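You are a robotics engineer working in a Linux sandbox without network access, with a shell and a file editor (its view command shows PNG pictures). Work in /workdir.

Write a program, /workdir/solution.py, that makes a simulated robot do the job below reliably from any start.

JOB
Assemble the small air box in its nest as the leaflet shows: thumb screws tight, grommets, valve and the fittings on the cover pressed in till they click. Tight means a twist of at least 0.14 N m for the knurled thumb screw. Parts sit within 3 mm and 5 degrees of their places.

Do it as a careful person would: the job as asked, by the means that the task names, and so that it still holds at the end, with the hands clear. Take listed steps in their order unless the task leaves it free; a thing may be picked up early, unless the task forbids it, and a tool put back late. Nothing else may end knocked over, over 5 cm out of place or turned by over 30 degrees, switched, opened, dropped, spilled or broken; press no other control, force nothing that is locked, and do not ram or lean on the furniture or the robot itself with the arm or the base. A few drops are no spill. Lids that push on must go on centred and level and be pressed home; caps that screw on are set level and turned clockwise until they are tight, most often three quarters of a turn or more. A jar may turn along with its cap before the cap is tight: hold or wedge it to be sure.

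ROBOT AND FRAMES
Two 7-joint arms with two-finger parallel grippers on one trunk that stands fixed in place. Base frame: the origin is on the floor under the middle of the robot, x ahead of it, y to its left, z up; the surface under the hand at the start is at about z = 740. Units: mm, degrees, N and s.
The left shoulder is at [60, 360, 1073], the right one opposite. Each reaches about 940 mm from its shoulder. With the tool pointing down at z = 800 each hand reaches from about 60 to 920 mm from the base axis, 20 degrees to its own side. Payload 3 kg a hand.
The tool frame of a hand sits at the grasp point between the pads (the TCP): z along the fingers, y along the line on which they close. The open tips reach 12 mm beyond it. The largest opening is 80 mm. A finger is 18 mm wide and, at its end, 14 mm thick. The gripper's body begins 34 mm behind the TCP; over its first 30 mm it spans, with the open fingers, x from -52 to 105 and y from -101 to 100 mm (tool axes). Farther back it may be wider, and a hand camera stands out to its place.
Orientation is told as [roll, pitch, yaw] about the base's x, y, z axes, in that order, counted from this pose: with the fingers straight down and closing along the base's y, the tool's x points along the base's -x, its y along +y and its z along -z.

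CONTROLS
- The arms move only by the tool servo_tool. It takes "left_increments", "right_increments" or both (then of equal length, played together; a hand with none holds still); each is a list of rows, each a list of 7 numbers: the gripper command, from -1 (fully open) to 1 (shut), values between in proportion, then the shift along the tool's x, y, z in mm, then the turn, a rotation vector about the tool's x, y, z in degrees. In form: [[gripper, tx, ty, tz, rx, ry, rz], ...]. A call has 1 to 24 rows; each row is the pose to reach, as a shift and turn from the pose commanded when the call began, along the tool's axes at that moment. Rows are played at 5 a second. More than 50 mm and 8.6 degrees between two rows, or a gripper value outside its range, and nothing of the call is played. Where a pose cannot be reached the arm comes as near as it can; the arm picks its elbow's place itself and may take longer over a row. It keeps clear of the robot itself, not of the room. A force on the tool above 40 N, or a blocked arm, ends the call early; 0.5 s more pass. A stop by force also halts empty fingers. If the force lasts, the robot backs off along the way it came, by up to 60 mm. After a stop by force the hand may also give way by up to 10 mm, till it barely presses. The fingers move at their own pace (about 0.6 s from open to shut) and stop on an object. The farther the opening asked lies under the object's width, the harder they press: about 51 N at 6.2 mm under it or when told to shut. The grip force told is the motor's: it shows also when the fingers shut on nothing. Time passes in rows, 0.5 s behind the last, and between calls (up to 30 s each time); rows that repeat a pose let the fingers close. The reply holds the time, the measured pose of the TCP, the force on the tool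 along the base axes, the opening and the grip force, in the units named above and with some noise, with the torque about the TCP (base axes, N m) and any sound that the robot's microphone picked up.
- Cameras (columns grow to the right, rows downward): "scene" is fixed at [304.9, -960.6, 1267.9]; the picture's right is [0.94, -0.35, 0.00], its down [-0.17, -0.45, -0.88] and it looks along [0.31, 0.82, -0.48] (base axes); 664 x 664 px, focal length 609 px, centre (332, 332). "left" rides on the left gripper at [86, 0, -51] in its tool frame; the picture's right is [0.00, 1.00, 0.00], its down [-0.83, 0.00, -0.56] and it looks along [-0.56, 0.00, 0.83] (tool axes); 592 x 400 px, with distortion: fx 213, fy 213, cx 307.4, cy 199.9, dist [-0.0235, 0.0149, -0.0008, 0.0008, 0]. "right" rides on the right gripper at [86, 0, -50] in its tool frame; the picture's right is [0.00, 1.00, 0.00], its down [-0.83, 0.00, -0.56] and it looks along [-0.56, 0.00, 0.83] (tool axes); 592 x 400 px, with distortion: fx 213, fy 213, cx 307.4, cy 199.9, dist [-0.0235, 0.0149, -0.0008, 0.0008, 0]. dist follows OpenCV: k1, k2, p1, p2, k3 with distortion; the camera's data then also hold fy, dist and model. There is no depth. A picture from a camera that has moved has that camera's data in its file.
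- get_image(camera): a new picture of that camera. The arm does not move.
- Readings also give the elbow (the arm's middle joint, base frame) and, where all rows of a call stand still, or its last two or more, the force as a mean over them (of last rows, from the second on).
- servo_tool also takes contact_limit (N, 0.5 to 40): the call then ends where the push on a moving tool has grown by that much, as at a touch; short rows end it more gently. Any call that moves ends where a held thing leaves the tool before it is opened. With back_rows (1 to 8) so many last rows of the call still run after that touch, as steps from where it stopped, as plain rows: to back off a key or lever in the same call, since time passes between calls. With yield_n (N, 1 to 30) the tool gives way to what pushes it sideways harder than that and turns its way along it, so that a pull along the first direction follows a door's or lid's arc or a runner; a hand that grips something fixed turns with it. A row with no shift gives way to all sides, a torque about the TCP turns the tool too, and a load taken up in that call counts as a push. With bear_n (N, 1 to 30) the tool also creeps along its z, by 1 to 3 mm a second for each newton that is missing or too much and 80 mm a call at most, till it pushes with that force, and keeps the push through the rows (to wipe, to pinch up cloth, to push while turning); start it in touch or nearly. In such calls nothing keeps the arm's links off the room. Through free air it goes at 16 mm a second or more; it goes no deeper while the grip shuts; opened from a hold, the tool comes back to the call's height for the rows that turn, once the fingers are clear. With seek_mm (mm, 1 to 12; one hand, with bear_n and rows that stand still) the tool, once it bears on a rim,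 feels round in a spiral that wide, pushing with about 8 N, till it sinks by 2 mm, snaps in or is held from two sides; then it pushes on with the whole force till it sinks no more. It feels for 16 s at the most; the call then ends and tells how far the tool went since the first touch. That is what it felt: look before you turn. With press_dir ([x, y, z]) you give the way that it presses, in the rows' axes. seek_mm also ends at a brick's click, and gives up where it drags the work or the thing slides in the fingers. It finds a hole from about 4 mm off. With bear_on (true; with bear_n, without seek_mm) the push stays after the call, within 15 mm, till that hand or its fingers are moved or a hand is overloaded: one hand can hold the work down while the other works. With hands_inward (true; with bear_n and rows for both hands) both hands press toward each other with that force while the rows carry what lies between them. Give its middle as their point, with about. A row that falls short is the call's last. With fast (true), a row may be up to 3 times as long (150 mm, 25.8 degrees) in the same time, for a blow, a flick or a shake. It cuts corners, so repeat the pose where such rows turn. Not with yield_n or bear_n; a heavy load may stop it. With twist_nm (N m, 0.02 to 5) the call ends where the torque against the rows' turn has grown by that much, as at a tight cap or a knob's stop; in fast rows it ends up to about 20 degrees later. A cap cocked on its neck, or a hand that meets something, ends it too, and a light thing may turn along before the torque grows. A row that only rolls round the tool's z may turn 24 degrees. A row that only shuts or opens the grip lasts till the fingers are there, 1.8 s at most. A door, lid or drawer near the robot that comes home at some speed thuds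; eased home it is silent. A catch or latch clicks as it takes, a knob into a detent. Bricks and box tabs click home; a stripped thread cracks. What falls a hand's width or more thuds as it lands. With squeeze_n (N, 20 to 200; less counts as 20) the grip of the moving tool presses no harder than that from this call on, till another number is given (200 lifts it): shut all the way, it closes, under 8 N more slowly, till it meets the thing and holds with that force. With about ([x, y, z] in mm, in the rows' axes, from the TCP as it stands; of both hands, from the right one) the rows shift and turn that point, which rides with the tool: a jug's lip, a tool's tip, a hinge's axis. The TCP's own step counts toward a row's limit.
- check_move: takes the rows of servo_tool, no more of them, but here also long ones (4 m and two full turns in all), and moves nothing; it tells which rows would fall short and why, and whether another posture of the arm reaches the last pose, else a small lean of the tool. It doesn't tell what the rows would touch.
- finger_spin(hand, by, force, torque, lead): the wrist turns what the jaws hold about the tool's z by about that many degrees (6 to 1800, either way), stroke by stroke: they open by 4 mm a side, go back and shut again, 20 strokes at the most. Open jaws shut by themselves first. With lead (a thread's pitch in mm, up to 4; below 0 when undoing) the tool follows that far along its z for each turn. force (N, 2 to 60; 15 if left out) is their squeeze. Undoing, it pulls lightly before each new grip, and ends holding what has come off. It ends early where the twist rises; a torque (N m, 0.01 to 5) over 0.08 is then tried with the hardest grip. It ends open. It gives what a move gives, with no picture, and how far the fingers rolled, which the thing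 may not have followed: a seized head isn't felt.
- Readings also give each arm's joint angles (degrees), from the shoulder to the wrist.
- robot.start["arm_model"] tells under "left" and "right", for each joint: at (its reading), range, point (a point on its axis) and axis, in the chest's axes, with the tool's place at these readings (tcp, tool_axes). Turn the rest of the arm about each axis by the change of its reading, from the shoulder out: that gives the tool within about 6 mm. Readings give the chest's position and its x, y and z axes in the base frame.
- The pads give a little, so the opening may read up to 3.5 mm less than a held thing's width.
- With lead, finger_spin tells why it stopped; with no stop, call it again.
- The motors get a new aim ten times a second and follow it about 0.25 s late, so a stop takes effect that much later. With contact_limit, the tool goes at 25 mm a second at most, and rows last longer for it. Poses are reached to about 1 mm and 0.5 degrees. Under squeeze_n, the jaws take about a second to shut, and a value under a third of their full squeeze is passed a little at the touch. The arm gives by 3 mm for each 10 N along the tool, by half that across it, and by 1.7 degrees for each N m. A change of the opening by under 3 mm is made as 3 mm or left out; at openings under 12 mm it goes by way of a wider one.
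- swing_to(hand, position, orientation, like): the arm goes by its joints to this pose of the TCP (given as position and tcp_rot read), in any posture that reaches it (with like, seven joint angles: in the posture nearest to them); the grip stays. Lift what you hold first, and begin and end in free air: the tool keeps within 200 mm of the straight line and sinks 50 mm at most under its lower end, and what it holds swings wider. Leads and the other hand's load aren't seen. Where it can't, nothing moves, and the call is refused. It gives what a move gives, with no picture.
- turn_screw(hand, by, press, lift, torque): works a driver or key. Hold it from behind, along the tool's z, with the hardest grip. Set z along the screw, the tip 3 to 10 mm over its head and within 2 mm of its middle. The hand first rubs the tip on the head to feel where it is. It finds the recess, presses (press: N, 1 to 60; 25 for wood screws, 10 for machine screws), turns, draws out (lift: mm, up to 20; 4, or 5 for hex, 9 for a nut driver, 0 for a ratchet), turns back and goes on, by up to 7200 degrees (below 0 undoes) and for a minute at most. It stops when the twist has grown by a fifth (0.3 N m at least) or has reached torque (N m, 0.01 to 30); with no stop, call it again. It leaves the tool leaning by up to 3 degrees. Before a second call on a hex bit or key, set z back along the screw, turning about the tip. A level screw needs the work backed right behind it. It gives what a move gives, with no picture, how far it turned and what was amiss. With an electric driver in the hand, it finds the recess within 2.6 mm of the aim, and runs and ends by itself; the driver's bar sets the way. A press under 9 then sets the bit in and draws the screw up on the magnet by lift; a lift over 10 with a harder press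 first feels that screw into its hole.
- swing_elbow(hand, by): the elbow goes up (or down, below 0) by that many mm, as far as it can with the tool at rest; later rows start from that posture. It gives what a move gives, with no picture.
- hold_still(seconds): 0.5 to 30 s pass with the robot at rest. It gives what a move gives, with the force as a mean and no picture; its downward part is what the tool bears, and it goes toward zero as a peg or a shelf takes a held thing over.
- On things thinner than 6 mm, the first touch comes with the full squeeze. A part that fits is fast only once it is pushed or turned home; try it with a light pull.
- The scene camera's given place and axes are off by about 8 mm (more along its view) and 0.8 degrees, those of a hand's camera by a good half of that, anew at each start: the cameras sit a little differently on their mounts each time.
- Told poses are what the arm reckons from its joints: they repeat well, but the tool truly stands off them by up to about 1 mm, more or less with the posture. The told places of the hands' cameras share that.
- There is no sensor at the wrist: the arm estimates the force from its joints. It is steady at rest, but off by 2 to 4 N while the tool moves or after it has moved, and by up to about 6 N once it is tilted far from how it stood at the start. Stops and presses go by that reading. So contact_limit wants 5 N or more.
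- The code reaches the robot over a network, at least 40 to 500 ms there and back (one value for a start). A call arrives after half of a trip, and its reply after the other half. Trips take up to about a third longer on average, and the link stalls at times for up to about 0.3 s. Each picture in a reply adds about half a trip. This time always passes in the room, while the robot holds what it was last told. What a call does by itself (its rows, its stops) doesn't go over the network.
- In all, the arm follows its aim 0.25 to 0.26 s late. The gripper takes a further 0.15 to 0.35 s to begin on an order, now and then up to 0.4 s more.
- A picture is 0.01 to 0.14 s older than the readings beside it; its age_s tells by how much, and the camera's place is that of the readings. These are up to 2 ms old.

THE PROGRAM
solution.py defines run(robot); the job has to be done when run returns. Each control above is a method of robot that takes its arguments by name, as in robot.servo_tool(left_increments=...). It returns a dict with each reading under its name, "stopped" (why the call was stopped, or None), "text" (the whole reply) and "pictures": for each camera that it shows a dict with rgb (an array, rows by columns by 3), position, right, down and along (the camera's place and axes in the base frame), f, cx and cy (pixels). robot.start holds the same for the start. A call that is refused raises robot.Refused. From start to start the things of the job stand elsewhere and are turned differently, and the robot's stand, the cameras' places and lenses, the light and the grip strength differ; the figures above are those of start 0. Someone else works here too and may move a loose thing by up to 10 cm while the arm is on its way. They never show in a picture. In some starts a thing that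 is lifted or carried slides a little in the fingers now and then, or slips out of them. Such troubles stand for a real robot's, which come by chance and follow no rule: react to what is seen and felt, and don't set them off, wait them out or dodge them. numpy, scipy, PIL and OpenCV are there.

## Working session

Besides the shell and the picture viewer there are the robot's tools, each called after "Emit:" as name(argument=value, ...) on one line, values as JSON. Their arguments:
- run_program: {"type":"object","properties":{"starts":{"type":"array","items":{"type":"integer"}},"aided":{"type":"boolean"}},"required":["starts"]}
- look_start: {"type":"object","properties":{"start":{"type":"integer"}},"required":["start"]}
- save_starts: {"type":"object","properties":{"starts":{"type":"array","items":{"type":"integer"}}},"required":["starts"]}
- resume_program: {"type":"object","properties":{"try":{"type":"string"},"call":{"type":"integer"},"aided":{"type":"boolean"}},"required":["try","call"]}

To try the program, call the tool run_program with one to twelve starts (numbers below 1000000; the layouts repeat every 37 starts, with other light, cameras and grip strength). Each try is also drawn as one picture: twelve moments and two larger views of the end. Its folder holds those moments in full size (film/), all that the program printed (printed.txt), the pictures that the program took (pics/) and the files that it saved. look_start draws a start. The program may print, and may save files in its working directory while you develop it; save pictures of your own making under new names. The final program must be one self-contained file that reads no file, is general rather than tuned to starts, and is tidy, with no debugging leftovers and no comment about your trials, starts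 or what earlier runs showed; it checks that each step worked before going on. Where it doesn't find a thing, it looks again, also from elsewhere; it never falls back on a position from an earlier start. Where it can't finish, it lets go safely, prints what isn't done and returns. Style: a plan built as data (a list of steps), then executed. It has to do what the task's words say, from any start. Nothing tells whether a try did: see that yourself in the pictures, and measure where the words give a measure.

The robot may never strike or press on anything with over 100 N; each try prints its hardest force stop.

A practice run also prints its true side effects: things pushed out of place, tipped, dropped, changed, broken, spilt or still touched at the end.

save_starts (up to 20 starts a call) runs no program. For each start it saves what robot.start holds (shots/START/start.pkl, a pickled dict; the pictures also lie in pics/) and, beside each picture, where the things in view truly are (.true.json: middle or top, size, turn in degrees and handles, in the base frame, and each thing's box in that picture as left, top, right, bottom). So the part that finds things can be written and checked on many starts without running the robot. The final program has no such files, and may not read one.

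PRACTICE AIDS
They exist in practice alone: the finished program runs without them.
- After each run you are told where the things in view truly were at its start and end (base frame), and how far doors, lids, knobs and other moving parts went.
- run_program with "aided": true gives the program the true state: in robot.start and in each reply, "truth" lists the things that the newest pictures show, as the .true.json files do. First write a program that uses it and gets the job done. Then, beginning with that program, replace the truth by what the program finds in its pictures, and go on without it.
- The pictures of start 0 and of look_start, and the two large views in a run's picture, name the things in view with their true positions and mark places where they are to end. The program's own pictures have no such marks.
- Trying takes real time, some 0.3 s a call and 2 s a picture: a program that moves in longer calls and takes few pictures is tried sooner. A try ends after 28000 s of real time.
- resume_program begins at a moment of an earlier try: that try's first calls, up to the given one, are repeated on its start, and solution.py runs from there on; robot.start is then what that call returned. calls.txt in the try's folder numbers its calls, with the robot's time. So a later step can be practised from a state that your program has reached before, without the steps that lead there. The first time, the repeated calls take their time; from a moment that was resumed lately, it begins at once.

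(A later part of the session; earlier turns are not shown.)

```bash
cd /workdir && cat src/50_find.py
```

```text
# ------------------------------------------------------------- finding things

# A colour: red, green and blue as shares of the largest, their tolerance, and the range of the largest.
COLOURS = {
    "blue": ((0.36, 0.54, 1), 0.27, 0.0, 2.0),
    "black": ((1, 1, 1), 0.3, 0.0, 0.68),
    "orange": ((1, 0.5, 0.3), 0.22, 0.2, 2.0),
    "red": ((1, 0.33, 0.28), 0.24, 0.15, 2.0),
    "yellow": ((1, 0.78, 0.36), 0.27, 0.15, 2.0),
    "green": ((0.35, 1, 0.5), 0.38, 0.1, 2.0),
    "rubber": ((0.95, 0.95, 1), 0.3, 0.0, 0.72),
    "grey": ((0.93, 0.95, 1), 0.36, 0.0, 2.0),
}
BENCH = (260, 1040, -680, 680)      # where things may lie: the least and greatest x and y


def has_colour(colours, name):
    hue, tolerance, darkest, lightest = COLOURS[name]
    r, g, b = np.moveaxis(colours, -1, 0)
    value = np.maximum(np.maximum(r, g), b)
    miss = sum(((channel + 0.05) / (value + 0.05) - share) ** 2 for channel, share in zip((r, g, b), hue))
    return (miss < tolerance ** 2) & (value >= darkest) & (value <= lightest)


def lattice(box, heights, step):
    return np.stack(np.meshgrid(np.arange(box[0], box[1], step), np.arange(box[2], box[3], step), heights,
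                                indexing="ij"), -1).astype("f4")


def vote(views, points, test):
    """For each point, the share of the views near it in which test(view, pixels) gives 1; -1 abstains."""
    shape, points = points.shape[:-1], points.reshape(-1, 3)
    yes, asked = np.zeros(len(points)), np.full(len(points), 0.25)
    for view in views:
        distance = np.linalg.norm(points - view.eye.astype("f4"), axis=1)
        i = np.flatnonzero(distance < 380)
        uv = view.project(points[i])
        shown = sample(view.free, uv, cv2.INTER_NEAREST) > 0
        i, answers = i[shown], test(view, uv[shown])
        yes[i] += (answers > 0) * (200 / distance[i]) ** 2
        asked[i] += (answers >= 0) * (200 / distance[i]) ** 2
    return (yes / asked).reshape(shape)


def peaks(values, size, least):
    """The indices of the local maxima, the highest first."""
    at = np.argwhere((values == ndimage.maximum_filter(values, size)) & (values > least))
    return at[np.argsort(-values[tuple(at.T)])]


def nearest_views(thing, views, count=6, others=()):
    """The views that show a thing best."""
    def worth(view):
        points = skin[view.shows(skin)]
        for other in others:
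            points = points[~other.hides(points, view.eye)]
        return (len(points) / len(skin)) ** 0.5 / np.linalg.norm(view.eye - thing.middle)

    skin = thing.skin[::len(thing.shape.skin) // 40]
    worths = {view: worth(view) for view in views if np.linalg.norm(view.eye - thing.middle) < 420}
    return [v for v in sorted(worths, key=worths.get, reverse=True)[:count] if worths[v] > 0.3 * max(worths.values())]


def views_by(thing, views):
    return [view for view in views if np.linalg.norm(thing.skin[::9] - view.eye, axis=1).min() < 270]


LARGE = {"housing": ("black", 50), "cover": ("black", 10), "grid": ("black", 5), "filter": ("orange", 20)}


def flat_guesses(kind, views, box=BENCH, step=3.5):
    """Poses at which a large thing, flat on the table, would cover a patch of its colour."""
    colour, height = LARGE[kind]
    shape, points = SHAPES[kind], lattice(box, [TABLE + height], step)
    seen = vote(views, points, lambda view, uv: has_colour(view.colours(uv), colour))[..., 0].astype("f4")
    half, yaws, match = int(shape.radius / step) + 5, np.arange(0, 180, 4.0), []
    for yaw in yaws:
        cells = np.round(shape.skin[shape.skin_colours == ""] @ turn(Z, yaw).T / step).astype(int) + half
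        inside = np.zeros((2 * half + 1,) * 2, "u1")
        inside[cells[:, 0], cells[:, 1]] = 1
        around = cv2.dilate(inside, np.ones((7, 7), "u1")) - inside
        match.append(cv2.filter2D(seen, -1, inside / inside.sum() - around / around.sum(), borderType=cv2.BORDER_CONSTANT))
    return [flat(*points[i, j, 0, :2], TABLE, yaws[np.argmax([m[i, j] for m in match])] + flip)
            for i, j in peaks(np.max(match, 0), 21, 0.05)[:4] for flip in (0, 180)]


def find_large(kind, views, others):
    guesses = [Thing(kind, SHAPES[kind], pose) for pose in flat_guesses(kind, views)
               if all(np.linalg.norm((t.middle - pose[:3, 3])[:2]) > 80 for t in others if t.kind in LARGE)]
    return max((fit(t, nearest_views(t, views, 4), others, (9, 7, 5, 4, 3, 2), RESTING) for t in guesses),
               key=lambda t: t.score, default=None)


def find_station(views):
    """The housing, and its nest with the trays. The cameras' mounts are corrected on them."""
    def blue_behind(pose):
        return vote(views, place(pose, trays), lambda v, uv: has_colour(v.colours(uv), "blue")).mean()

    trays = SHAPES["nest"].skin[SHAPES["nest"].skin_colours == "blue"][::9]
    pose = max(flat_guesses("housing", views), key=blue_behind, default=np.eye(4))
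    station = [Thing(kind, SHAPES[kind], pose) for kind in ("housing", "nest")]
    if blue_behind(pose) < 0.2:
        return station
    calibrate(station, views_by(station[1], views))
    return [Thing(t.kind, t.shape, t.pose, fit(t, nearest_views(t, views, 8), station, (2, 1.5), RESTING).score) for t in station]


def find_leaflet(views, station):
    """The leaflet, which stands behind the trays."""
    guess = Thing("leaflet", SHAPES["leaflet"], station @ flat(0, 240, 0))
    near = [v for v in views if np.linalg.norm(v.eye - place(guess.pose, 40 * Z)) < 330]
    near = sorted(near, key=lambda v: -len(seen_edges(guess, v)[0]))[:6]
    return max((fit(guess.at(guess.pose @ flat(x, y, 0)), near, (), (8, 6, 4, 3, 2, 1.5), RESTING)
                for x in range(-28, 29, 7) for y in range(-12, 13, 6)), key=lambda t: t.score)


SCENERY = ("leaflet", "room")
SMALL = {"cap": "red", "valve": "red", "bung": "yellow", "bush": "yellow", "elbow": "green", "straightener": "grey",
         "grommet": "rubber", "screw": "grey", "baffle": "grey", "sensor": "grey"}
LIKELY, CLEAR = 0.3, 0.37       # the scores at which a part is worth a close look, and at which that look bears it out
SURE = {"grommet": 0.58, "screw": 0.42, "sensor": 0.4}      # those at which no better one is sought, if not 0.5
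NOT_ROUND = ("baffle", "elbow", "sensor")
# The tilts at which a part rests on its side, if not only at 90.
LYING = {"screw": (75, 90), "bush": (80, 90), "grommet": (67, 90), "bung": (62, 98), "baffle": (72, 90)}


def covered(view, things, colour=None):
    """Where the things' pieces (those of one colour, if given) lie in the picture."""
    mask = np.zeros(view.rgb.shape[:2], "u1")
    for thing in things:
        for piece in (p for p in thing.shape.solids if colour is None or (p.colour or "") == colour):
            points = place(thing.pose, piece.wire)
            ahead = (points - view.eye) @ view.pose[:3, 2] > 5
            if ahead.any():
                cv2.fillConvexPoly(mask, cv2.convexHull(np.round(view.project(points[ahead])).astype("i4")), 1)
    return mask


def strange(view, known):
    """1 where the picture shows neither the bare table nor a known thing, 0 where it does, -1 where it can't tell."""
    def morph(mask, how, size):
        return cv2.morphologyEx(mask.astype("u1"), how, cv2.getStructuringElement(cv2.MORPH_ELLIPSE, (size, size))) > 0

    colours, edges = view.colours(), view.edges()
    blue, bright = has_colour(colours, "blue"), ~has_colour(colours, "grey")
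    trays = covered(view, [t for t in known if t.kind == "nest"], "blue")
    plain = covered(view, [t for t in known if t.kind not in (*SMALL, "filter")], "")
    rest = covered(view, [t for t in known if t.kind in (*SMALL, "filter")]) | covered(view, known, "card")
    sharp = (np.hypot(edges[..., 0], edges[..., 1]) > 0.035) & ~morph(trays | plain | rest, cv2.MORPH_DILATE, 9)
    dark = has_colour(colours, "rubber") & morph(sharp, cv2.MORPH_DILATE, 11)
    odd = np.where(trays, ~blue, bright | dark | morph(sharp, cv2.MORPH_CLOSE, 11))
    odd = morph(odd & ~(blue & morph(trays, cv2.MORPH_DILATE, 7)), cv2.MORPH_OPEN, 5)
    hidden = morph(plain, cv2.MORPH_DILATE, 3) & ~(bright & odd) | morph(rest, cv2.MORPH_DILATE, 5)
    return np.where(hidden, -1, odd).astype("i2")


def spots(kind, points, weights):
    """The middles of the places where the weights gather, the fullest first."""
    reach, weights = min(SHAPES[kind].radius, 40), weights.copy()
    cells = ((points[:, :2] - points[:, :2].min(0, initial=1e9)) / 3 + 0.5).astype(int)
    while weights.sum() > 1:
        mass = np.zeros(cells.max(0) + 1, "f4")
        np.maximum.at(mass, tuple(cells.T), weights)
        mass = cv2.GaussianBlur(mass, (0, 0), reach / 9, borderType=cv2.BORDER_CONSTANT)[tuple(cells.T)]
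        if mass.max() < 0.04:
            return
        middle = points[np.argmax(mass)]
        share = weights * (1 - np.sum((points - middle)[:, :2] ** 2, 1) / reach ** 2).clip(1e-9)
        yield share @ points / share.sum()
        weights[np.linalg.norm((points - middle)[:, :2], axis=1) < 0.7 * reach] = 0


def sphere(count):
    k = np.arange(count) + 0.5
    return turn(Z, 137.508 * k) @ turn(Y, np.degrees(np.arccos(1 - 2 * k / count)))


@functools.cache
def turns_of(kind):
    """Ways in which a part may lie, the upright one first, and the weights of its edges as seen from all round."""
    shape, yaws = SHAPES[kind], turn(Z, np.arange(0, 360, 6 if kind == "baffle" else 22.5))
    if kind == "baffle":
        turns = np.concatenate([yaws[:30], *(yaws @ turn(Y, a) for a in LYING[kind])])
    elif kind in NOT_ROUND:
        turns = np.concatenate([yaws, (sphere(44)[:, None] @ yaws).reshape(-1, 3, 3)])
    else:
        tilts = (10, 20) if kind in ("cap", "straightener") else LYING.get(kind, [90])
        turns = np.concatenate([[np.eye(3), turn(Y, 180)], sphere(70), *(turn(Z, np.arange(0, 360, 12)) @ turn(Y, a) for a in tilts)])
    eyes = sphere(200)[:, :, 2]
    weights = np.zeros((len(eyes), len(shape.points)), "f4")
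    for row, eye in zip(weights, eyes):
        i, silhouette = shape.outline(shape.middle + 200 * eye)
        row[i] = shape.lengths[i] * np.where(silhouette, 1.0, 0.6)
    return turns, eyes, weights


def guesses_near(kind, centre, floor, views):
    """Poses near a point, between the table and a floor, that put a part's edges on the views' edges; the best first."""
    shape, (turns, eyes, table) = SHAPES[kind], turns_of(kind)
    wide, middle = 3 * round(min(0.45 * shape.radius, 18) / 3), shape.skin.mean(0)
    offsets = (shape.points - middle) @ np.swapaxes(turns, 1, 2)
    tangents = shape.tangents @ np.swapaxes(turns, 1, 2)
    bottom = floor - 21 if floor > TABLE + 21 else TABLE - 2
    shifts = lattice((-wide, wide + 1) * 2, np.arange(bottom + 5, floor + 30, 3) - centre[2], 3).reshape(-1, 3)
    lowest = centre[2] + shifts[:, 2] + offsets[..., 2].min(1)[:, None]
    possible = (lowest > bottom) & (lowest < floor + 3)
    shifts, possible = shifts[possible.any(0)], possible[:, possible.any(0)]
    hits, total = np.zeros(possible.shape, "f4"), np.full((len(turns), 1), 15.0)
    for view in views:
        weights = table[np.argmax((view.eye - centre) @ turns @ eyes.T, axis=1)]
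        h, i = np.nonzero(weights)
        uv = view.project(centre + offsets[h, i])
        along = view.project(centre + offsets[h, i] + 0.1 * tangents[h, i]) - uv
        slant = np.round(np.arctan2(along[:, 0], -along[:, 1]) * 8 / np.pi).astype(int) % 8
        moves = np.round(view.project(centre + shifts) - view.project(centre)).astype(int)
        low, high = np.floor(uv.min(0)) + moves.min(0), np.ceil(uv.max(0)) + moves.max(0) + 1
        if (high - low).max() > 500:
            continue
        contrast = view.edges(np.dstack(np.meshgrid(*map(np.arange, low, high))))
        size = np.hypot(contrast[..., :1], contrast[..., 1:])
        contrast = cv2.GaussianBlur(contrast * size / (size ** 2 + FAINT ** 2), (0, 0), 0.9)
        strength = contrast @ np.array([(np.cos(a), np.sin(a)) for a in np.arange(8) * np.pi / 4], "f4").T
        strides = 8 * np.array([1, strength.shape[1]])
        cells, cell = np.unique(np.round(uv - low).astype(int) @ strides + slant, return_inverse=True)
        moves, move = np.unique(moves @ strides, return_inverse=True)
        template = sparse.csr_matrix((weights[h, i], (h, cell)), (len(turns), len(cells)))
        strength = np.maximum(strength, 0.5 * strength)
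        hits += np.hstack([template @ strength.take(cells[:, None] + moves[k:k + 32]) for k in range(0, len(moves), 32)])[:, move]
        total += weights.sum(1, keepdims=True)
    merits, guesses = possible * hits / total, []
    worth = merits.max(1) * total[:, 0] ** 0.2
    while len(guesses) < 5 and worth.max() > 0:
        h = np.argmax(worth * (turns[:, 2, 2] > 0.999) if not guesses else worth)
        guesses.append(Thing(kind, shape, frame(centre + shifts[np.argmax(merits[h])] - turns[h] @ middle, turns[h]), merits[h].max()))
        worth[(angle(turns[:, :, 2], turns[h, :, 2]) < 25) & ((kind not in NOT_ROUND) | (angle(turns[:, :, 0], turns[h, :, 0]) < 25))] = 0
    return [t for t in guesses if t.score > max(0.7 * merits.max(), 0.1)]


def guesses_in_holes(kind, centre, others):
    """The part standing in a hole near a point, as deep as it goes."""
    shape = SHAPES[kind]
    for other, hole in ((t, h) for t in others if t.kind == "nest" for h in t.shape.holes):
        at = hole.high.mean(0)
        if np.linalg.norm((place(other.pose, at) - centre)[:2]) < 0.5 * shape.radius + 5:
            for yaw in (0, 90, 180, 270) if kind in NOT_ROUND else (0,):
                poses = (flat(*at[:2], z, yaw) for z in np.arange(2, at[2] - 4))
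                for pose in itertools.islice((T for T in poses if not other.shape.blocks(place(T, shape.skin), 0.5).any()), 1):
                    yield Thing(kind, shape, other.pose @ pose)


def judged(thing, views, others, relief):
    """The thing, its score lowered if little of it shows, if its colour is wrong, or if it couldn't lie so."""
    right = seen = 0
    for view in views:
        points, normals = thing.skin[::3], thing.shape.skin_normals[::3] @ thing.pose[:3, :3].T
        keep = (np.sum(normals * unit(view.eye - points), 1) > 0.3) & view.shows(points)
        for other in others:
            keep[keep] = ~other.hides(points[keep], view.eye)
        colours, own = view.colours(view.project(points[keep])), thing.shape.skin_colours[::3][keep]
        right += np.where(own == "blue", has_colour(colours, "blue"), has_colour(colours, SMALL[thing.kind])).sum()
        seen += keep.sum()
    core = place(thing.pose, thing.shape.skin - 1.7 * thing.shape.skin_normals)
    sunk = np.any([thing.skin[:, 2] < TABLE - 2.5] + [o.shape.blocks(place(inverse(o.pose), core), 0.3) for o in others], 0)
    afloat = np.min(thing.skin[:, 2] - relief.at(thing.skin, 2))
    colour, shown = right / (seen + 1), seen / max(len(views), 1) / len(thing.shape.skin[::3])
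    thing.score *= min(1, colour / 0.65) * min(1, shown / 0.16) ** 0.5 * np.exp(-10 * max(sunk.mean() - 0.02, 0) - max(afloat - 3, 0) / 15)
    return thing


def at_rest(thing, views, others, relief):
    """The thing in a nearby pose in which it could rest on a level floor, if the views bear that out."""
    axis, found = thing.pose[:3, 2], [thing]
    for lean in (a for a in (0, 180, *LYING.get(thing.kind, [90])) if abs(a - tilt(thing.pose)) < 18):
        across = unit(np.cross(Z, axis + 1e-6 * X))
        rest = thing.at(twisted(thing.pose, turn(across, lean - tilt(thing.pose)), thing.middle))
        drop = np.min(rest.skin[:, 2] - relief.at(rest.skin))
        for aside in (0, -3, 3) if thing.kind in ("screw", "bush") and 0 < lean < 180 else (0,):
            guess = rest.at(shifted(rest.pose, aside * across - drop * Z * (abs(drop) < 4)))
            found.append(judged(fit(guess, views, others, (3, 2, 2, 1.5), RESTING if abs(drop) < 4 else LEVEL),
                                views, others, relief))
    return max(found, key=lambda t: t.score * (0.83 if t is thing else 1))


def best_near(kind, centre, views, known, relief):
    """A part's best pose near a point."""
    probe = Thing(kind, SHAPES[kind], frame(centre - SHAPES[kind].middle + 6 * Z))
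    others = [t for t in known if np.linalg.norm(t.middle - centre) < t.shape.radius + 50]
    views = nearest_views(probe, views, 6, others)
    guesses = guesses_near(kind, centre, min(relief.at(centre, 12), centre[2] + 8), views[:4])
    found = [fit(t, views, others, (4, 3, 2, 1.5)) for t in guesses] \
        + [fit(t, views, others, (2, 1.5), LEVEL) for t in guesses_in_holes(kind, centre, others)]
    best = max((judged(t, views, others, relief) for t in found), key=lambda t: t.score, default=probe)
    return at_rest(best, views, others, relief) if best.score > 0.2 else best


def find_small(wanted, views, known, box, refuted=()):
    """The small parts in a region, but for the refuted ones; wanted tells how many of each kind there are at most."""
    def mark(view, uv):
        return sample(marks[view], uv, cv2.INTER_NEAREST)

    def coloured(view, uv):
        return np.where(mark(view, uv) > 0, has_colour(view.colours(uv), SMALL[kind]), mark(view, uv))

    relief, points = Relief(known), lattice(box, [7, 13, 20, 45], 3.0)
    points[..., 2] += relief.at(points) * (1, 1, 1, 0) + (0, 0, 0, TABLE)      # the last is for a screw on its tip
    points = points[(points[..., 2] > relief.at(points)) & (Relief(t for t in known if t.kind in SCENERY).at(points) == TABLE)]
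    marks, found = {view: strange(view, known) for view in views}, []
    points = points[vote(views, points, mark) > 0.3]
    for kind in (k for k in wanted if wanted[k]):
        tries = wanted[kind] + (8 if kind in ("sensor", "baffle", "elbow") else 20)
        guesses, best = [], []
        for centre in itertools.islice(spots(kind, points, vote(views, points, coloured) ** 3 * np.where(points[:, 2] == TABLE + 45, 3 * (kind == "screw"), 1)), tries):
            guesses.append(best_near(kind, centre, views, known + found, relief))
            best = []
            for thing in sorted(guesses, key=lambda t: -t.score):
                if thing.score > LIKELY and all(np.linalg.norm(t.middle - thing.middle) > 11 for t in found + best + [t for t in refuted if t.kind == kind]):
                    best.append(thing)
            if sum(t.score > SURE.get(kind, 0.5) for t in best) >= wanted[kind]:
                break
        for thing in best[:wanted[kind]]:
            found.append(thing)
            points = points[thing.shape.depth(place(inverse(thing.pose), points)) < -7]
    return found
```

```bash
cd /workdir && cat src/60_plan.py
```

```text
# ------------------------------------------------------------ planning grasps

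@dataclass(frozen=True)
class Grip:
    """Two faces of a part: their middle, the part's axis that joins them, their distance and half their length."""
    middle: tuple
    axis: str
    width: float
    half: float
    price: float = 0.0


@dataclass(frozen=True)
class Handling:
    """How a kind of part is gripped and set down."""
    grips: tuple
    symmetry: int = 24      # how many turns about its axis look alike
    rests: tuple = (0, 90)  # the tilts at which it may be set down on the table
    rights: float = 8       # how far off such a tilt it may be let go
    squeeze: float = 30
    soft: bool = False
    shaky: float = 0        # the price of standing it on the table, where it may topple
    large: bool = False
    holes: tuple = ()       # where its underside comes to lie when it is stood in a hole of the trays
    rolls: tuple = (0,)     # by how much the jaws may be askew as they close, so that the part tips into line


def waist(z0, z1, width, price=0.0):
    return Grip((0, 0, (z0 + z1) / 2), "y", width, (z1 - z0) / 2, price)


def ends(height, half):
    return Grip((0, 0, height / 2), "z", height, half, 0.8)


HANDLING = {
    "grommet": Handling((waist(10.1, 18, 21.6), waist(0, 10, 13, 0.8), ends(18, 6)), rests=(0, 90, 180), rights=16, soft=True),
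    "bush": Handling((waist(17.1, 25, 13.4), waist(2, 14, 7.2, 0.8), ends(25, 3.5)), rests=(80,), rights=16),
    "valve": Handling((waist(8, 18, 15.5), waist(0, 8, 9.2, 0.8), ends(18, 4.5)), rests=(0, 90, 180), soft=True),
    "baffle": Handling((Grip((0, 0, 18), "x", 11.8, 4), *(Grip((0, s * 32, 16), "x", 2.5, 5, 1.5) for s in SIGNS),
                        *(Grip((s * 4.6, 0, 18), "y", 39.4, 4, 2) for s in SIGNS)),
                       2, (0, 72), 0, shaky=4, holes=((231.8, 137.1, 2),), rolls=(0, -9, 9, -18, 18, -27, 27)),
    "grid": Handling((waist(1, 9, 10.7), *(Grip((s * 42, 0, 5), "y", 10.7, 4, 1.5) for s in SIGNS),
                      *(Grip((0, s * 53.8, 4.6), "y", 3.5, 4, 4) for s in SIGNS),
                      *(Grip((s * 27.9, t * 18, 4.5), "x", 2.5, 3.5, 4) for s in SIGNS for t in SIGNS)),
                     2, (0,), 0, 40, large=True),
    "filter": Handling((waist(23.5, 36, 10.5),), 2, (0,), 0, 40, large=True),
    "cover": Handling((Grip((*TUBE, 48), "x", 44, 9),), 1, (0,), 0, 50, large=True),
    "screw": Handling((waist(32.6, 43, 21.3), waist(16.5, 27, 11, 0.8), ends(43, 2.4)), rests=(75,), rights=16, squeeze=40),
    "bung": Handling((waist(11, 21, 15.7), waist(0, 7, 10.5, 0.8), ends(21, 5)), rests=(0, 98, 180)),
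    "elbow": Handling((waist(13, 27, 15.7), Grip((9, 0, 21.9), "x", 33.7, 5), ends(30.5, 5)), 1, (90,), squeeze=40,
                      holes=((254, 185, 4.3), (-24, 142.3, 11.3), (-120, 142.3, 11.3))),
    "sensor": Handling((waist(11.1, 24.1, 18.1), Grip((7, 0, 18.8), "x", 40, 4.3), ends(24.1, 4.3)), 1, (0, 90), squeeze=40),
    "straightener": Handling((waist(14, 26, 11.9), waist(0, 13.5, 39.2, 0.8)), rests=(0,)),
    "cap": Handling((waist(12.8, 26.2, 41.3), waist(2, 12, 55.1, 1.5)), rests=(0,)),
}
OPENINGS = ((14, 0), (8, 0.4), (4.5, 1.5))      # how much wider than the part the jaws may open, and at what price

@functools.cache
def grasps_of(kind):
    """The ways to grip a part: tool poses in its frame, widths, and prices for how poorly the pads lie on it."""
    handling, found = HANDLING[kind], []
    for grip in handling.grips:
        closing, boxes = {"x": turn(Z, 90), "y": np.eye(3), "z": turn(X, 90)}[grip.axis], finger_boxes(grip.width + 1)
        skin = SHAPES[kind].skin - grip.middle
        skin = skin[(abs(skin @ closing[:, 1]) > grip.width / 2) & (np.linalg.norm(skin, axis=1) < 65)]
        leans = np.arange(-180, 180, 15 if grip.price else 7.5)
        leans = leans[abs(leans) < (5 if grip.axis == "z" and handling.symmetry > 2 else 50 if handling.large else 181)]
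        flips = (0, 180) if handling.symmetry == 1 or grip.axis == "z" else (0,)
        offsets = (0, -2.5, 2.5, -5, 5) + (-7.5, 7.5) * (kind == "baffle")
        for flip, lean, x, z in itertools.product(flips, leans, offsets, (5.5, 7.5, 9.5, 11.5)):
            R = closing @ turn(Z, flip) @ turn(Y, lean) @ DOWN
            line = np.linspace(-grip.half, grip.half, 21)[:, None] * (closing[:, 2] @ R) + (x, 0, z)
            on_pad = np.mean((abs(line[:, 0]) < 9) & (line[:, 2] < TIP))
            points = (skin @ R + (x, 0, z))[:, None]
            if on_pad * grip.half > 1.6 and not np.all((points > boxes[:, 0] - 0.3) & (points < boxes[:, 1] + 0.3), -1).any():
                found.append((frame(grip.middle - R @ (x, 0, z), R), grip.width,
                              grip.price + 3 * (1 - on_pad) ** 2 + 0.2 * (x / 5) ** 2 + 0.02 * z))
    return tuple(map(np.array, zip(*found)))


@dataclass(eq=False)
class Site:
    """Where a part is, or is to go, and for each arm and grasp the price, pose and opening with which it is held there."""
    thing: Thing
    grasps: tuple
    prices: np.ndarray
    tools: np.ndarray
    openings: np.ndarray
    pinched: bool = False   # the hold is not on two faces, so the part may turn in it
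    seat: object = None     # the seat that it is in, if it is in one


def stance_prices(tools, room, sore):
    """For each arm, the price of tool poses: for leaning, for being near its limits, and for having failed before."""
    lean, roll = angle(tools[:, :3, 2], -Z), angle(tools[:, :3, 1], Z) - 90
    failed = sum(np.all(abs(tools - tool)[:, :3] < (0.3, 0.3, 0.3, 20), (1, 2)) for tool in sore)
    return np.where(room > 0, 0.6 * (lean / 45) ** 2 + (roll / 22) ** 2 + 3 * failed + 2.5 * (1 - room / 24).clip(0) ** 2, np.inf)


def site(thing, arms, relief, sore=(), choice=None, slack=0, price=0.0, rolls=(0,)):
    """Works out a site for a choice of grasps, or for all. The hand may lean off a grasp by up to the slack, and roll."""
    choice = choice or grasps_of(thing.kind)
    (grasps, widths, _), symmetry, pose = choice, HANDLING[thing.kind].symmetry, thing.pose
    if symmetry > 2:
        level = (Y if abs(tilt(pose) - 90) > 82 else np.cross(Z, pose[:3, 2])) @ pose[:3, :3]
        pose = pose @ flat(0, 0, 0, np.degrees(np.arctan2(-level[0], level[1])))
    held = (pose @ frame(R=turn(Z, np.arange(symmetry) * 360 / symmetry)))[:, None] @ grasps
    k, held, relief = np.nonzero(held[..., 2, 2] < 0)[1], held[held[..., 2, 2] < 0], relief.near(thing.middle, [thing])
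    found = Site(thing, choice, np.full((len(arms), len(grasps)), np.inf), np.zeros((len(arms), len(grasps), 4, 4)),
                 np.zeros((len(arms), len(grasps))))
    for off, roll in itertools.product(range(-slack, slack + 1, 8), rolls):
        tools = held @ twisted(np.eye(4), turn(Y, off) @ turn(X, roll), 8 * Z)
        i = np.flatnonzero((angle(tools[:, :3, 2], -Z) < 84) & (abs(angle(tools[:, :3, 1], Z) - 90) < 40))
        i = i[relief.spare(tools[i], BODY[::11], 0) > 0]
        room = np.array([arm.chain.leeway(tools[i]) for arm in arms])
        i, room = i[room.max(0) > 0], room[:, room.max(0) > 0]
        tools, fingers, openings = tools[i], np.full(len(i), np.inf), np.zeros(len(i))
        body = price + abs(off) / 11 + abs(roll) / 11 + relief.crowding(tools, BODY, BODY_GRADES)
        for width, (wider, extra) in itertools.product(set(widths), OPENINGS):
            j, opening = np.flatnonzero((widths[k[i]] == width) & (body < np.inf) & (fingers > extra)), max(width + wider, 12)
            tried = extra + relief.crowding(tools[j], finger_points(opening), FINGER_GRADES)
            j, tried = j[tried < fingers[j]], tried[tried < fingers[j]]
            fingers[j], openings[j] = tried, opening
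        for a, prices in enumerate(body + fingers + stance_prices(tools, room, sore)):
            j = np.argsort(prices)
            j = j[np.unique(k[i][j], return_index=True)[1]]
            j = j[prices[j] < found.prices[a, k[i][j]]]
            found.prices[a, k[i][j]], found.tools[a, k[i][j]], found.openings[a, k[i][j]] = prices[j], tools[j], openings[j]
    return found


def pad_contacts(points):
    """For sets of points in the tool frame: their least and greatest y between the pads, and a price for a poor hold."""
    x, y, z = np.moveaxis(points, -1, 0)
    inside, ends, centres, price = np.minimum(9 - abs(x), np.minimum(TIP - z, z + 6)), [], [], 0
    for sign in (-1, 1):
        outer, pad, core = (np.where(inside > margin, sign * y, -99) for margin in (-1.2, 0, 1.8))
        weights = np.exp((pad - pad.max(1, keepdims=True)) / 0.6)
        ends.append(sign * pad.max(1))
        centres.append(np.c_[np.sum(weights * x, 1), np.sum(weights * z, 1)] / weights.sum(1, keepdims=True))
        slope, depth = (outer.max(1) - core.max(1)) / 3, np.max(inside * (weights > 0.25), 1)
        price += 4 * slope ** 2 + 0.1 * (6.5 - depth).clip(0) ** 2
    width = ends[1] - ends[0]
    askew = np.linalg.norm(centres[1] - centres[0], axis=1) / np.maximum(width, 1)
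    return *ends, np.minimum(price + 5 * askew ** 2, 60) + 3 * (6.5 - width).clip(0, 9)


def pinch(thing, arms, bare, sore, random):
    """A site for a part in a tight spot, with one hold: the best that a random search over the hand's poses finds."""
    def crowding(relief, poses, points, grades):
        prices = relief.crowding(poses, points, grades)
        prices[prices == np.inf] = 14 - relief.spare(poses[prices == np.inf], points[::3], grades[-1][0]).clip(-30, 0) / 2
        return prices

    def jaws(relief, tools, openings, grades):
        return np.max([crowding(relief, shifted(T, openings[:, None] / 2 * T[:, :3, 1]), finger, grades)
                       for T in (tools, tools @ flat(0, 0, 0, 180))], 0)

    def rate(genes):
        """A gene: yaw, lean and roll, a point near the fingertips, how far off centre the part is, and the play."""
        R = turn(Z, genes[:, 0]) @ turn(Y, genes[:, 1]) @ turn(X, genes[:, 2]) @ DOWN
        tcp = genes[:, 3:6] - 8 * R[:, :, 2]
        low, high, hold = pad_contacts((skin - tcp[:, None].astype("f4")) @ R.astype("f4"))
        tools = frame(tcp + ((low + high) / 2 + genes[:, 6])[:, None] * R[:, :, 1], R)
        widths, play = (high - low).clip(0), genes[:, 7].clip(3, 14)
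        openings = (widths + play + 2 * abs(genes[:, 6])).clip(12, 80)
        prices = hold + 0.3 * abs(genes[:, 6]) + 1.5 * ((14 - play) / 9.5) ** 3 + crowding(relief, tools, BODY, BODY_GRADES) \
            + jaws(relief, tools, openings, FINGER_GRADES) + 0.5 * jaws(bare, tools, widths, FINGER_GRADES[2:])
        room = np.array([arm.chain.leeway(tools) for arm in arms])
        return prices + stance_prices(tools, room.clip(0.01), sore) + (room <= 0) * (14 - room / 5), tools, widths, openings

    skin, finger = thing.skin.astype("f4"), finger_points(0)[finger_points(0)[:, 1] >= 0]
    bare, relief = bare.near(thing.middle), bare.near(thing.middle, [thing])
    genes = np.c_[random.uniform((0, -45, -35), (360, 70, 35), (3000, 3)), random.choice(skin, 3000), np.tile((0, 6), (3000, 1))]
    prices = np.concatenate([rate(batch)[0].min(0) for batch in np.split(genes, 6)])
    for count in np.geomspace(250, 8, 24).astype(int):      # each of the best goes on to the best of its offspring
        genes, prices = genes[np.argsort(prices)[:count]], np.sort(prices)[:count]
        scales = random.choice((0.25, 0.6, 1.5), (500 // count, count, 1)) * (8, 6, 5, 1.8, 1.8, 1.8, 0.5, 2)
        brood = genes + scales * random.normal(size=scales.shape)
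        tried = np.vstack([prices, rate(brood.reshape(-1, 8))[0].min(0).reshape(-1, count)])
        genes, prices = np.vstack([genes[None], brood])[tried.argmin(0), np.arange(count)], tried.min(0)
    best = genes[[np.argmin(prices)]]
    prices, tools, widths, openings = rate(best)
    grasps = inverse(thing.pose) @ tools @ frame(-best[0, 6] * Y)
    return Site(thing, (grasps, widths, np.zeros(1)), np.where(prices < 14, prices, np.inf),
                np.array([tools] * len(arms)), np.array([openings] * len(arms)), True)


def stroke(thing, arms, bare, sore, random):
    """An arm, a tool pose and a shift that draw a part to where it is easier to grip, with the shut fingertips on its top."""
    def rate(tools):
        return bare.crowding(tools, BODY, BODY_GRADES) + bare.crowding(tools, finger_points(0), FINGER_GRADES) \
            + stance_prices(tools, np.array([arm.chain.leeway(tools) for arm in arms]), sore)

    def drawback(shift):
        end, trail = thing.at(shifted(thing.pose, shift)), skin + shift * np.linspace(0.1, 1, 10)[:, None, None]
        blocked = np.mean(bare.at(trail) > trail[..., 2] + 1.5)
        reach = max(arm.chain.solve(frame(end.middle[None], DOWN))[1][0] for arm in arms)
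        return 30 * blocked - min(reach, 20) / 20 + sum(np.mean(bare.at(end.skin, d) > skin[:, 2].min() + 3) for d in (10, 25, 50)) \
            + (min(site(end, arms, bare).prices.min(), 12) if blocked < 0.15 else 12)

    bare, own, skin, top = bare.near(thing.middle, reach=430), Relief([thing]), thing.skin, thing.skin[:, 2].max()
    points = random.choice(skin[skin[:, 2] > top - 3], 100) + random.uniform(-8, 8, (100, 3))
    tools = np.concatenate([fingertips(point, (0, -15, 15, -30, 30, 45, 58)) for point in points])
    tools = shifted(tools, -own.spare(tools, finger_points(0), 0)[:, None] * Z)
    own.heights[own.heights < top - 3] = 0
    tools = tools[own.spare(tools, finger_points(0), 0) < 0.3]
    aside = np.linalg.norm((tools[:, :3, 3] + TIP * tools[:, :3, 2] - thing.middle)[:, :2], axis=1) / 8
    shifts = np.array([d * turn(Z, a) @ X for d in (30, 60, 90) for a in range(0, 360, 20)])
    drawbacks, found = np.array([drawback(shift) for shift in shifts]), [(np.inf,)]
    drawbacks[drawbacks > drawback(0 * X) - 0.3] = np.inf
    for k in np.argsort(rate(tools).min(0) + aside)[:40]:
        prices = rate(shifted(tools[k], shifts * np.linspace(0, 1, 4)[:, None, None]).reshape(-1, 4, 4))
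        prices = 0.5 * prices.reshape(len(arms), 4, -1).max(1) + aside[k] + drawbacks
        arm, shift = np.unravel_index(np.argmin(prices), prices.shape)
        found.append((prices[arm, shift], arms[arm], tools[k], shifts[shift]))
    return min(found, key=lambda entry: entry[0])[1:]


@dataclass(eq=False)
class Move:
    """A part carried from one site to another with one grasp."""
    start: Site
    end: Site

    def __post_init__(self):
        prices = self.start.prices + self.end.prices + self.start.grasps[2]
        self.arm, k = np.unravel_index(np.argmin(prices), prices.shape)
        self.price, self.grasp, self.width = prices[self.arm, k], self.start.grasps[0][k], self.start.grasps[1][k]
        self.effort = self.start.prices[self.arm, k] + self.start.grasps[2][k]
        self.take, self.opening, self.give = self.start.tools[self.arm, k], self.start.openings[self.arm, k], self.end.tools[self.arm, k]


def free_spots(kind, arms, relief, box, count=3):
    """Places on the table with much room around them, in easy reach of both arms if there are such."""
    points = lattice(box, [TABLE], 20).reshape(-1, 3).astype(float)
    room = np.sum([relief.at(points, within) == TABLE for within in range(20, 141, 20)], 0) * 20.0
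    reach = np.array([arm.chain.solve(frame(points + 20 * Z, DOWN))[1] for arm in arms]).clip(-20, 30)
    worth = np.where(room > 0.6 * SHAPES[kind].radius + 10, room + 2 * reach.sum(0), -np.inf)
    for _ in range(count):
        if worth.max() > -np.inf:
            yield points[np.argmax(worth)]
            worth[np.linalg.norm(points - points[np.argmax(worth)], axis=1) < 110] = -np.inf


def resting(kind, spot, as_it_is=None):
    """The poses in which a part may be set down on a spot, with prices. It may also be let go as it is turned, a little above."""
    shape, handling = SHAPES[kind], HANDLING[kind]
    ways = [(turn(Y if handling.symmetry == 2 else X, side * lean), 0)
            for lean in handling.rests for side in SIGNS[:1 + (handling.symmetry == 1 and lean > 0)]]
    for lying, drop in ways + [(as_it_is, drop) for drop in (1, 6, 12) if as_it_is is not None]:
        for yaw in [0] if handling.symmetry > 2 and abs(lying[2, 2]) > 0.9999 else range(0, 360, 30):
            R = turn(Z, yaw) @ lying
            pose = frame(spot - R @ shape.middle * (1, 1, 0) + Z * (drop - np.min(shape.skin @ R[2])), R)
            yield Thing(kind, shape, pose), handling.shaky * (lying[2, 2] > 0.9) + 2 * bool(drop) + drop / 3


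def cheapest_way(starts, ends, stops=(), toll=2.0):
    """The cheapest chain of moves from one of the starts to one of the ends, by way of stops at a toll each.
    A stop is a pair of sites: for setting the part down, and for taking it up again."""
    def price(way):
        return sum(move.price + toll for move in way)

    ways, found = {start: [] for start in starts}, []
    for _ in range(3):
        found += [way + [Move(here, end)] for here, way in ways.items() for end in ends]
        ways = {up: min((way + [Move(here, down)] for here, way in ways.items()), key=price) for down, up in stops}
    return min((way for way in found if price(way) < np.inf), key=price, default=None)
```

```bash
cd /workdir && cat src/65_bench.py src/80_run.py
```

```text
# ------------------------------------------------------------------ the bench

OPTICS = np.array([(0, 1, 0), (-0.83, 0, -0.56), (-0.56, 0, 0.83)])     # a hand camera's right, down and along
SIGHT = turn(Y, -20) @ Z        # the middle of what it sees beyond the fingers
HAND = np.vstack([BODY[::3], finger_points(80)[::9], finger_points(12)[::9]])
HEADROOM = 66                   # an empty hand travels this far over the table at least, clear of anything not yet seen
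LOW = 24                        # a load travels this far over the bare table
ROUNDABOUTS = ([], [(-215, -135)], [(215, -135)], [(-215, -135), (150, -135)], [(215, -135), (-150, -135)],
               [(-215, 65)], [(215, 65)], [(0, -150)])      # points by way of which it may go, in the housing's frame
FIXED = ("housing", "nest", *SCENERY)


def viewpoint(eye, yaw, lean):
    R = turn(Z, yaw) @ turn(Y, lean) @ DOWN
    return frame(eye - R @ CAMERA, R)


class Bench:
    """What is known of the things on the bench, and the means to get about among them and to look at them."""

    def __init__(self, robot, wanted):
        self.wanted, self.heard = wanted, set()
        self.arms = [Arm(robot, side, self.heard) for side in ("left", "right")]
        self.things, self.fitted, self.refuted, self.last_seen = [], {}, [], {}
        self.obscure = set()        # kinds of which the whole bench has shown no clear one

    @property
    def whole(self):
        x, y = self.the("housing").pose[:2, 3]
        return x - 290, x + 380, y - 590, y + 500

    def around(self, point, reach):
        """The part of the table within reach of a point."""
        x, y = self.the("housing").pose[:2, 3]
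        return max(point[0] - reach, x - 348), min(point[0] + reach, x + 430), max(point[1] - reach, y - 735), min(point[1] + reach, y + 735)

    def the(self, kind):
        return next(t for t in self.things if t.kind == kind)

    def loose(self, kind=None):
        return [t for t in self.things if t.kind not in FIXED and t not in self.fitted.values() and kind in (None, t.kind)]

    def missing(self, kind):
        return self.wanted[kind] - sum(t.kind == kind for t in self.things)

    def beside(self, thing):
        return [t for t in self.things if t is not thing and np.linalg.norm(t.middle - thing.middle) < t.shape.radius + thing.shape.radius + 50]

    def relief(self, *without):
        return Relief(t for t in self.things if t not in without)

    def nearer_arm(self, point):
        return self.arms[int(point[1] < self.the("housing").pose[1, 3])]

    def other(self, arm):
        return self.arms[arm is self.arms[0]]

    @staticmethod
    def clear(poses, points, relief):
        lowest = np.min(poses[:, 2, :3] @ points.T, 1) + poses[:, 2, 3]
        return (relief.spare(poses, points, 24) > 12) & (lowest > TABLE + HEADROOM)

    def high_ways(self, arm, goal, points, relief):
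        """Ways from over the hand to over a goal at one height, the lowest first."""
        detour = frame((450, (arm.pose[1, 3] + goal[1, 3]) / 2, 0), DOWN)
        for via, height in itertools.product(([], [detour]), np.arange(TABLE + HEADROOM, 1100, 15)):
            corners = [raised(T, max(height - T[2, 3], 0)) for T in (arm.pose, *via, goal)]
            poses = np.array(corners[:1] + [T for pair in itertools.pairwise(corners) for T in arm.chain.sweep(*pair)])
            if self.clear(poses, points, relief).all():
                yield poses

    def low_ways(self, arm, goal, points, relief):
        """Slow ways that keep close over the bench, those first on which a load has least far to fall."""
        ways = []
        for via in ROUNDABOUTS:
            via = [place(self.the("housing").pose, (*point, 50)) for point in via]
            poses = np.array([arm.pose] + arm.chain.sweep(arm.pose, goal, via, 20))
            over_table, rows = Relief().spare(poses, points, 0), np.arange(len(poses))
            needed = poses[:, 2, 3] + np.maximum(12 - relief.spare(poses, points, 24), LOW - over_table)
            needed[[0, -1]] = np.maximum(needed, poses[:, 2, 3])[[0, -1]]
            lifts = np.max(needed - 14 * abs(rows - rows[:, None]), 1) - poses[:, 2, 3]
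            ways.append((np.sum((over_table + lifts) ** 2), shifted(poses, lifts[:, None] * Z)))
        yield from (poses for _, poses in sorted(ways, key=lambda way: way[0]))

    def cross(self, arm, goal, opening):
        """Up, across and down."""
        room = arm, goal, np.vstack([HAND, arm.held.skin[::5]]) if arm.held else HAND, self.relief()
        ways = self.high_ways(*room), self.low_ways(*room)
        for poses in itertools.chain(*(ways[::-1] if arm.held else ways)):
            up, down = between(arm.pose, poses[0], 30), between(poses[-1], goal, 30)
            if arm.chain.can_follow([arm.pose, *up, *poses, *down]):
                if poses[0, 2, 3] > arm.pose[2, 3] + 0.1:
                    arm.follow(up)
                arm.raise_elbow()
                return arm.follow([*poses[1:], *[poses[-1], *down] * int(poses[-1, 2, 3] > goal[2, 3] + 0.1)], opening)
        raise Setback(f"no way for the {arm.side} hand")

    def go(self, arm, goal, opening=None):
        """Takes the hand to a goal. An arm that is stuck at its limits starts again from home."""
        try:
            self.cross(arm, goal, opening)
        except Setback as setback:
            if isinstance(setback, Lost) or "out of reach" not in arm.trouble and arm.chain.leeway(arm.pose[None])[0] > 3:
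                raise
            arm.unwind()
            self.cross(arm, goal, opening)

    def park(self, arm):
        if not arm.parked:
            self.go(arm, arm.home, 80)
            if abs(arm.joints[2]) > 45:
                arm.unwind()

    def travel(self, arm, goal, opening=None):
        """One arm works at a time: the other makes way first. An arm whose shoulder has wound up goes by way of home."""
        self.park(self.other(arm))
        if abs(arm.joints[2]) > 110 and not arm.held:
            self.park(arm)
        self.go(arm, goal, opening)

    def look_round(self, arm, points, distances, count, relief):
        """So many pictures that show the points well and from different sides."""
        cells = np.unique(np.round((points - points.mean(0))[:, :2] / (0.45 * distances[0])), axis=0, return_inverse=True)[1].ravel()
        aims = np.array([points[cells == k].mean(0) for k in range(cells.max() + 1)])
        R = (turn(Z, np.arange(0, 360, 30))[:, None] @ turn(Y, np.array([-25, -8, 10])) @ DOWN).reshape(-1, 3, 3)
        tools = np.concatenate([frame(aims[:, None] - R @ (CAMERA + d * SIGHT), R).reshape(-1, 4, 4) for d in distances])
        tools = tools[(arm.chain.solve(tools)[1] > 8) & self.clear(tools, HAND, self.relief())]
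        postures, points = arm.chain.solve(np.concatenate([tools, [arm.pose]]))[0], points.astype("f4")
        rays = points - (tools[:, None, :3, :3] @ CAMERA + tools[:, None, :3, 3]).astype("f4")
        right, down, along = np.moveaxis(rays @ (tools[:, :3, :3] @ OPTICS.T).astype("f4"), -1, 0)
        shown = (abs(right) < 1.05 * along) & (down > -0.8 * along) & (down < 0.22 * along)
        for share in (0.03, 0.06, 0.1, 0.15, 0.21, 0.28, 0.4):
            shown &= relief.at(points - share * rays) < points[:, 2] - share * rays[..., 2]
        worth, rays = shown * np.minimum(distances[0] / np.linalg.norm(rays, axis=-1), 1) ** 2, unit(rays)
        gains, chosen = worth / (1 + abs(postures[:-1] - postures[-1]).max(1, keepdims=True) / 500).astype("f4"), []
        while len(chosen) < count and gains.any():
            chosen.append(np.argmax(gains.sum(1)))
            gains *= 1 - worth[chosen[-1]] * (0.3 + 0.7 * np.sum(rays * rays[chosen[-1]], -1).clip(0) ** 6)
            gains[chosen[-1]] = 0
        views, here = [], -1
        while chosen:
            here = min(chosen, key=lambda c: max(gap(arm.pose, tools[c])[0] / 5, *abs(postures[c] - postures[here])))
            chosen.remove(here)
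            with contextlib.suppress(Setback):
                self.travel(arm, tools[here], 80)
                views.append(arm.look())
        return views

    def look_over(self, box, distance, count, arms):
        """Pictures of a region, each arm taking the part on its side."""
        relief, points = self.relief(), lattice(box, [8], distance / 6).reshape(-1, 3).astype(float)
        points = points[Relief(t for t in self.things if t.kind in SCENERY).at(points, 10) == TABLE]
        points[:, 2] += relief.at(points)
        shares = [points[[len(arms) == 1 or self.nearer_arm(p) is arm for p in points]] for arm in arms]
        return [view for arm, share in zip(arms, shares) if len(share)
                for view in self.look_round(arm, share, (distance, 1.3 * distance), round(count * len(share) / len(points)), relief)]

    def survey(self):
        """Finds the nest, corrects the cameras on it, and finds the parts."""
        views = []
        for arm, ys in ((self.arms[1], (-140, 30)), (self.arms[0], (300, 120)), (self.arms[1], (-330, -60))):
            for x, y in ((470, ys[0]), (600, ys[0]), (600, ys[1]), (470, ys[1])):
                self.travel(arm, viewpoint((x, y, TABLE + 220), 0, 15), 80)
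                views.append(arm.look())
            station = find_station(views)
            if station[1].score > LIKELY:
                break
        else:
            raise Setback("the housing is not to be seen")
        self.things = station + [Thing("room", SHAPES["room"], station[0].pose)] \
            + [Thing("leaflet", SHAPES["leaflet"], station[0].pose @ flat(x, 230, 0)) for x in (-28, 28)]
        views += self.look_over(self.whole, 225, 40, self.arms[::-1])
        calibrate(station, views_by(station[1], views))
        self.the("room").pose, leaflet = station[0].pose, find_leaflet(views, station[0].pose)
        if leaflet.score > LIKELY:      # or else all the space in which it may stand is kept clear of
            self.things[3:] = [leaflet]
        self.take_stock(views, self.whole)

    def take_stock(self, views, box, first=None):
        """Forgets the loose things that pictures of a region don't bear out, and looks in them for those that are missing."""
        for thing in self.loose():
            inside = np.all((box[::2] < thing.middle[:2] - 10) & (thing.middle[:2] + 10 < box[1::2]))
            if inside and self.measured(thing, views).score < (LIKELY if thing.kind in LARGE else CLEAR):
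                self.forget(thing)
        for kind in (k for k in LARGE if k in self.wanted and self.missing(k)):
            thing = find_large(kind, views, self.things)
            if thing and thing.score > LIKELY:
                self.things.append(thing)
        wanted = {k: self.missing(k) for k in sorted(SMALL, key=lambda k: k != first)}
        self.things += find_small(wanted, views, self.things, box, self.refuted)

    def measured(self, thing, views):
        """A loose thing as new pictures show it."""
        others = self.beside(thing)
        views = nearest_views(thing, views, 5, others)
        if thing.kind in LARGE:
            return fit(thing, views, others, (9, 6, 4, 3, 2, 1.5))
        relief = self.relief(thing)
        again = judged(fit(thing, views, others), views, others, relief)
        return max(at_rest(again, views, others, relief), best_near(thing.kind, thing.skin.mean(0), views, others, relief),
                   key=lambda t: t.score)

    def forget(self, thing):
        self.things.remove(thing)
        self.last_seen[thing.kind] = thing.middle

    def refute(self, thing):
        self.forget(thing)
        self.refuted.append(thing)

    def examine(self, arm, thing):
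        """Has a close look at a loose thing, and at what stands beside it. False if that doesn't bear it out."""
        distances = np.array((150, 190, 240) if thing.shape.radius > 50 else (125, 155, 195, 250))
        seen, views, least = thing, [], LIKELY if thing.kind in self.obscure or thing.kind in LARGE else CLEAR
        for count, farther in ((3, 0), (4, 12)):
            views += self.look_round(arm, seen.skin[::len(seen.skin) // 30], distances + farther, count, self.relief(thing))
            seen = self.measured(thing, views)
            if not 0.27 < seen.score < 0.46:
                break
        for other in set(self.beside(thing)) & set(self.loose()):
            other.pose = self.sighted(other, views).pose
        if seen.score < least:
            self.refute(thing)
            return False
        thing.pose, thing.score = seen.pose, seen.score
        return True

    def sighted(self, thing, views):
        """A thing whose pose is known well, as the hand sees it from where it is now."""
        seen = fit(thing, views, self.beside(thing), (4, 3, 2, 1.5), NEARLY, thing)
        return seen if seen.score > LIKELY and gap(seen.pose, thing.pose)[0] < 4 else thing

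    def search(self, kind):
        """Looks for a part, first where one was last seen and then all over the bench. Pauses after each patch."""
        origin = self.the("housing").middle
        last = self.last_seen.get(kind, origin)
        patches = [origin + (x, y, 0) for x in (-200, 30, 260) for y in range(-520, 521, 260)]
        for middle in [last] * (kind in self.last_seen) + sorted(patches, key=lambda p: np.linalg.norm(p - last)):
            box = self.around(middle, 150)
            self.take_stock(self.look_over(box, 175, 8, [self.nearer_arm(middle)]), box, kind)
            yield

# ------------------------------------------------------------------- the plan

@dataclass(frozen=True, eq=False)
class Step:
    action: object
    seat: Seat = None

    def __str__(self):
        return self.action.__name__.replace("_", " ") + (f" ({self.seat.kind})" if self.seat else "")


def steps(seats, *actions):
    return [Step(action, seat) for seat in seats for action in actions]


GROMMETS = [Seat("grommet", "housing", flat(*ear, 17), entry=7.8, let_go=3, push=30, rest=1.5) for ear in EARS]
BUSHES = [Seat("bush", "housing", flat(*ear, 18.5), entry=16.9, let_go=7) for ear in EARS]
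BAFFLE = Seat("baffle", "housing", flat(-18, 0, 11), entry=22.3, let_go=2.5)
VALVE = Seat("valve", "housing", flat(*VALVE_BOSS, 12), entry=7.3, let_go=1, push=30, rest=5.1)
GRID = Seat("grid", "housing", flat(0, 0, 33.7), entry=28.3, let_go=3)
FILTER = Seat("filter", "housing", flat(0, 0, 44), entry=18, let_go=3)
COVER = Seat("cover", "housing", flat(0, 0, 63.1), entry=4.5, let_go=2.2)
SCREWS = [Seat("screw", "cover", flat(*LUGS[k], -0.6), entry=10.6, let_go=5.5) for k in (0, 3, 1, 2)]
FITTINGS = [Seat("bung", "cover", flat(*BUNG_BOSS, 24), entry=7.5, let_go=2, push=30, rest=5.6),
            Seat("elbow", "cover", flat(*ELBOW_BOSS, 24, 180), entry=7.5, let_go=2, push=30, rest=5.6),
            Seat("sensor", "cover", flat(*SENSOR_BOSS, 25.1, -90), entry=6.6, let_go=2, push=30, rest=4.5),
            Seat("straightener", "cover", flat(*TUBE, 43.9), entry=13.7, let_go=2, push=8),
            Seat("cap", "cover", flat(*TUBE, 48.1), entry=9.5, let_go=2, push=30, rest=1.3)]

PLAN = [
    Step(Job.survey),
    *steps(GROMMETS, Job.fit_part, Job.press),
    *steps(BUSHES, Job.fit_part),
    *steps([BAFFLE], Job.fit_part),
    *steps(BUSHES, Job.inspect),
    *steps([VALVE], Job.fit_part, Job.press),
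    *steps(BUSHES, Job.inspect),
    *steps([GRID, FILTER, COVER], Job.fit_part),
    *steps(SCREWS, Job.locate_base, Job.fit_part, Job.start_screw),
    *steps(SCREWS, Job.tighten),
    *steps(FITTINGS, Job.fit_part, Job.press),
    *steps(BUSHES, Job.inspect),
    Step(Job.hands_clear),
]
ATTEMPTS = 10


def attempt(job, step):
    """Carries out a step, or else recovers from the setback. After a pop, all that was pressed in is pressed again."""
    troubles = (Setback, job.arms[0].robot.Refused)
    try:
        step.action(job, *[step.seat] * bool(step.seat))
        job.done.add(step)
    except troubles as setback:
        print(f"{step}: {setback}")
        job.tries[step] += ATTEMPTS if isinstance(setback, DeadEnd) else 1
        with contextlib.suppress(*troubles):
            job.recover()
            if job.tries[step] in (3, 6) and step.action is Job.fit_part:
                job.review()
    if "pop" in job.heard and job.faults["pop"] < ATTEMPTS:
        job.heard.clear()
        job.faults["pop"] += 1
        job.done -= {other for other in job.done if other.action is Job.press}


def run(robot):
    job = Job(robot, Counter(step.seat.kind for step in PLAN if step.action is Job.fit_part))
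    while (to_do := [step for step in PLAN if step not in job.done]) and job.tries[to_do[0]] < ATTEMPTS:
        attempt(job, to_do[0])
    if to_do:
        attempt(job, PLAN[-1])
        print("Not done:", ", ".join(str(step) for step in PLAN if step not in job.done))
    else:
        print("The air box is assembled.")
```

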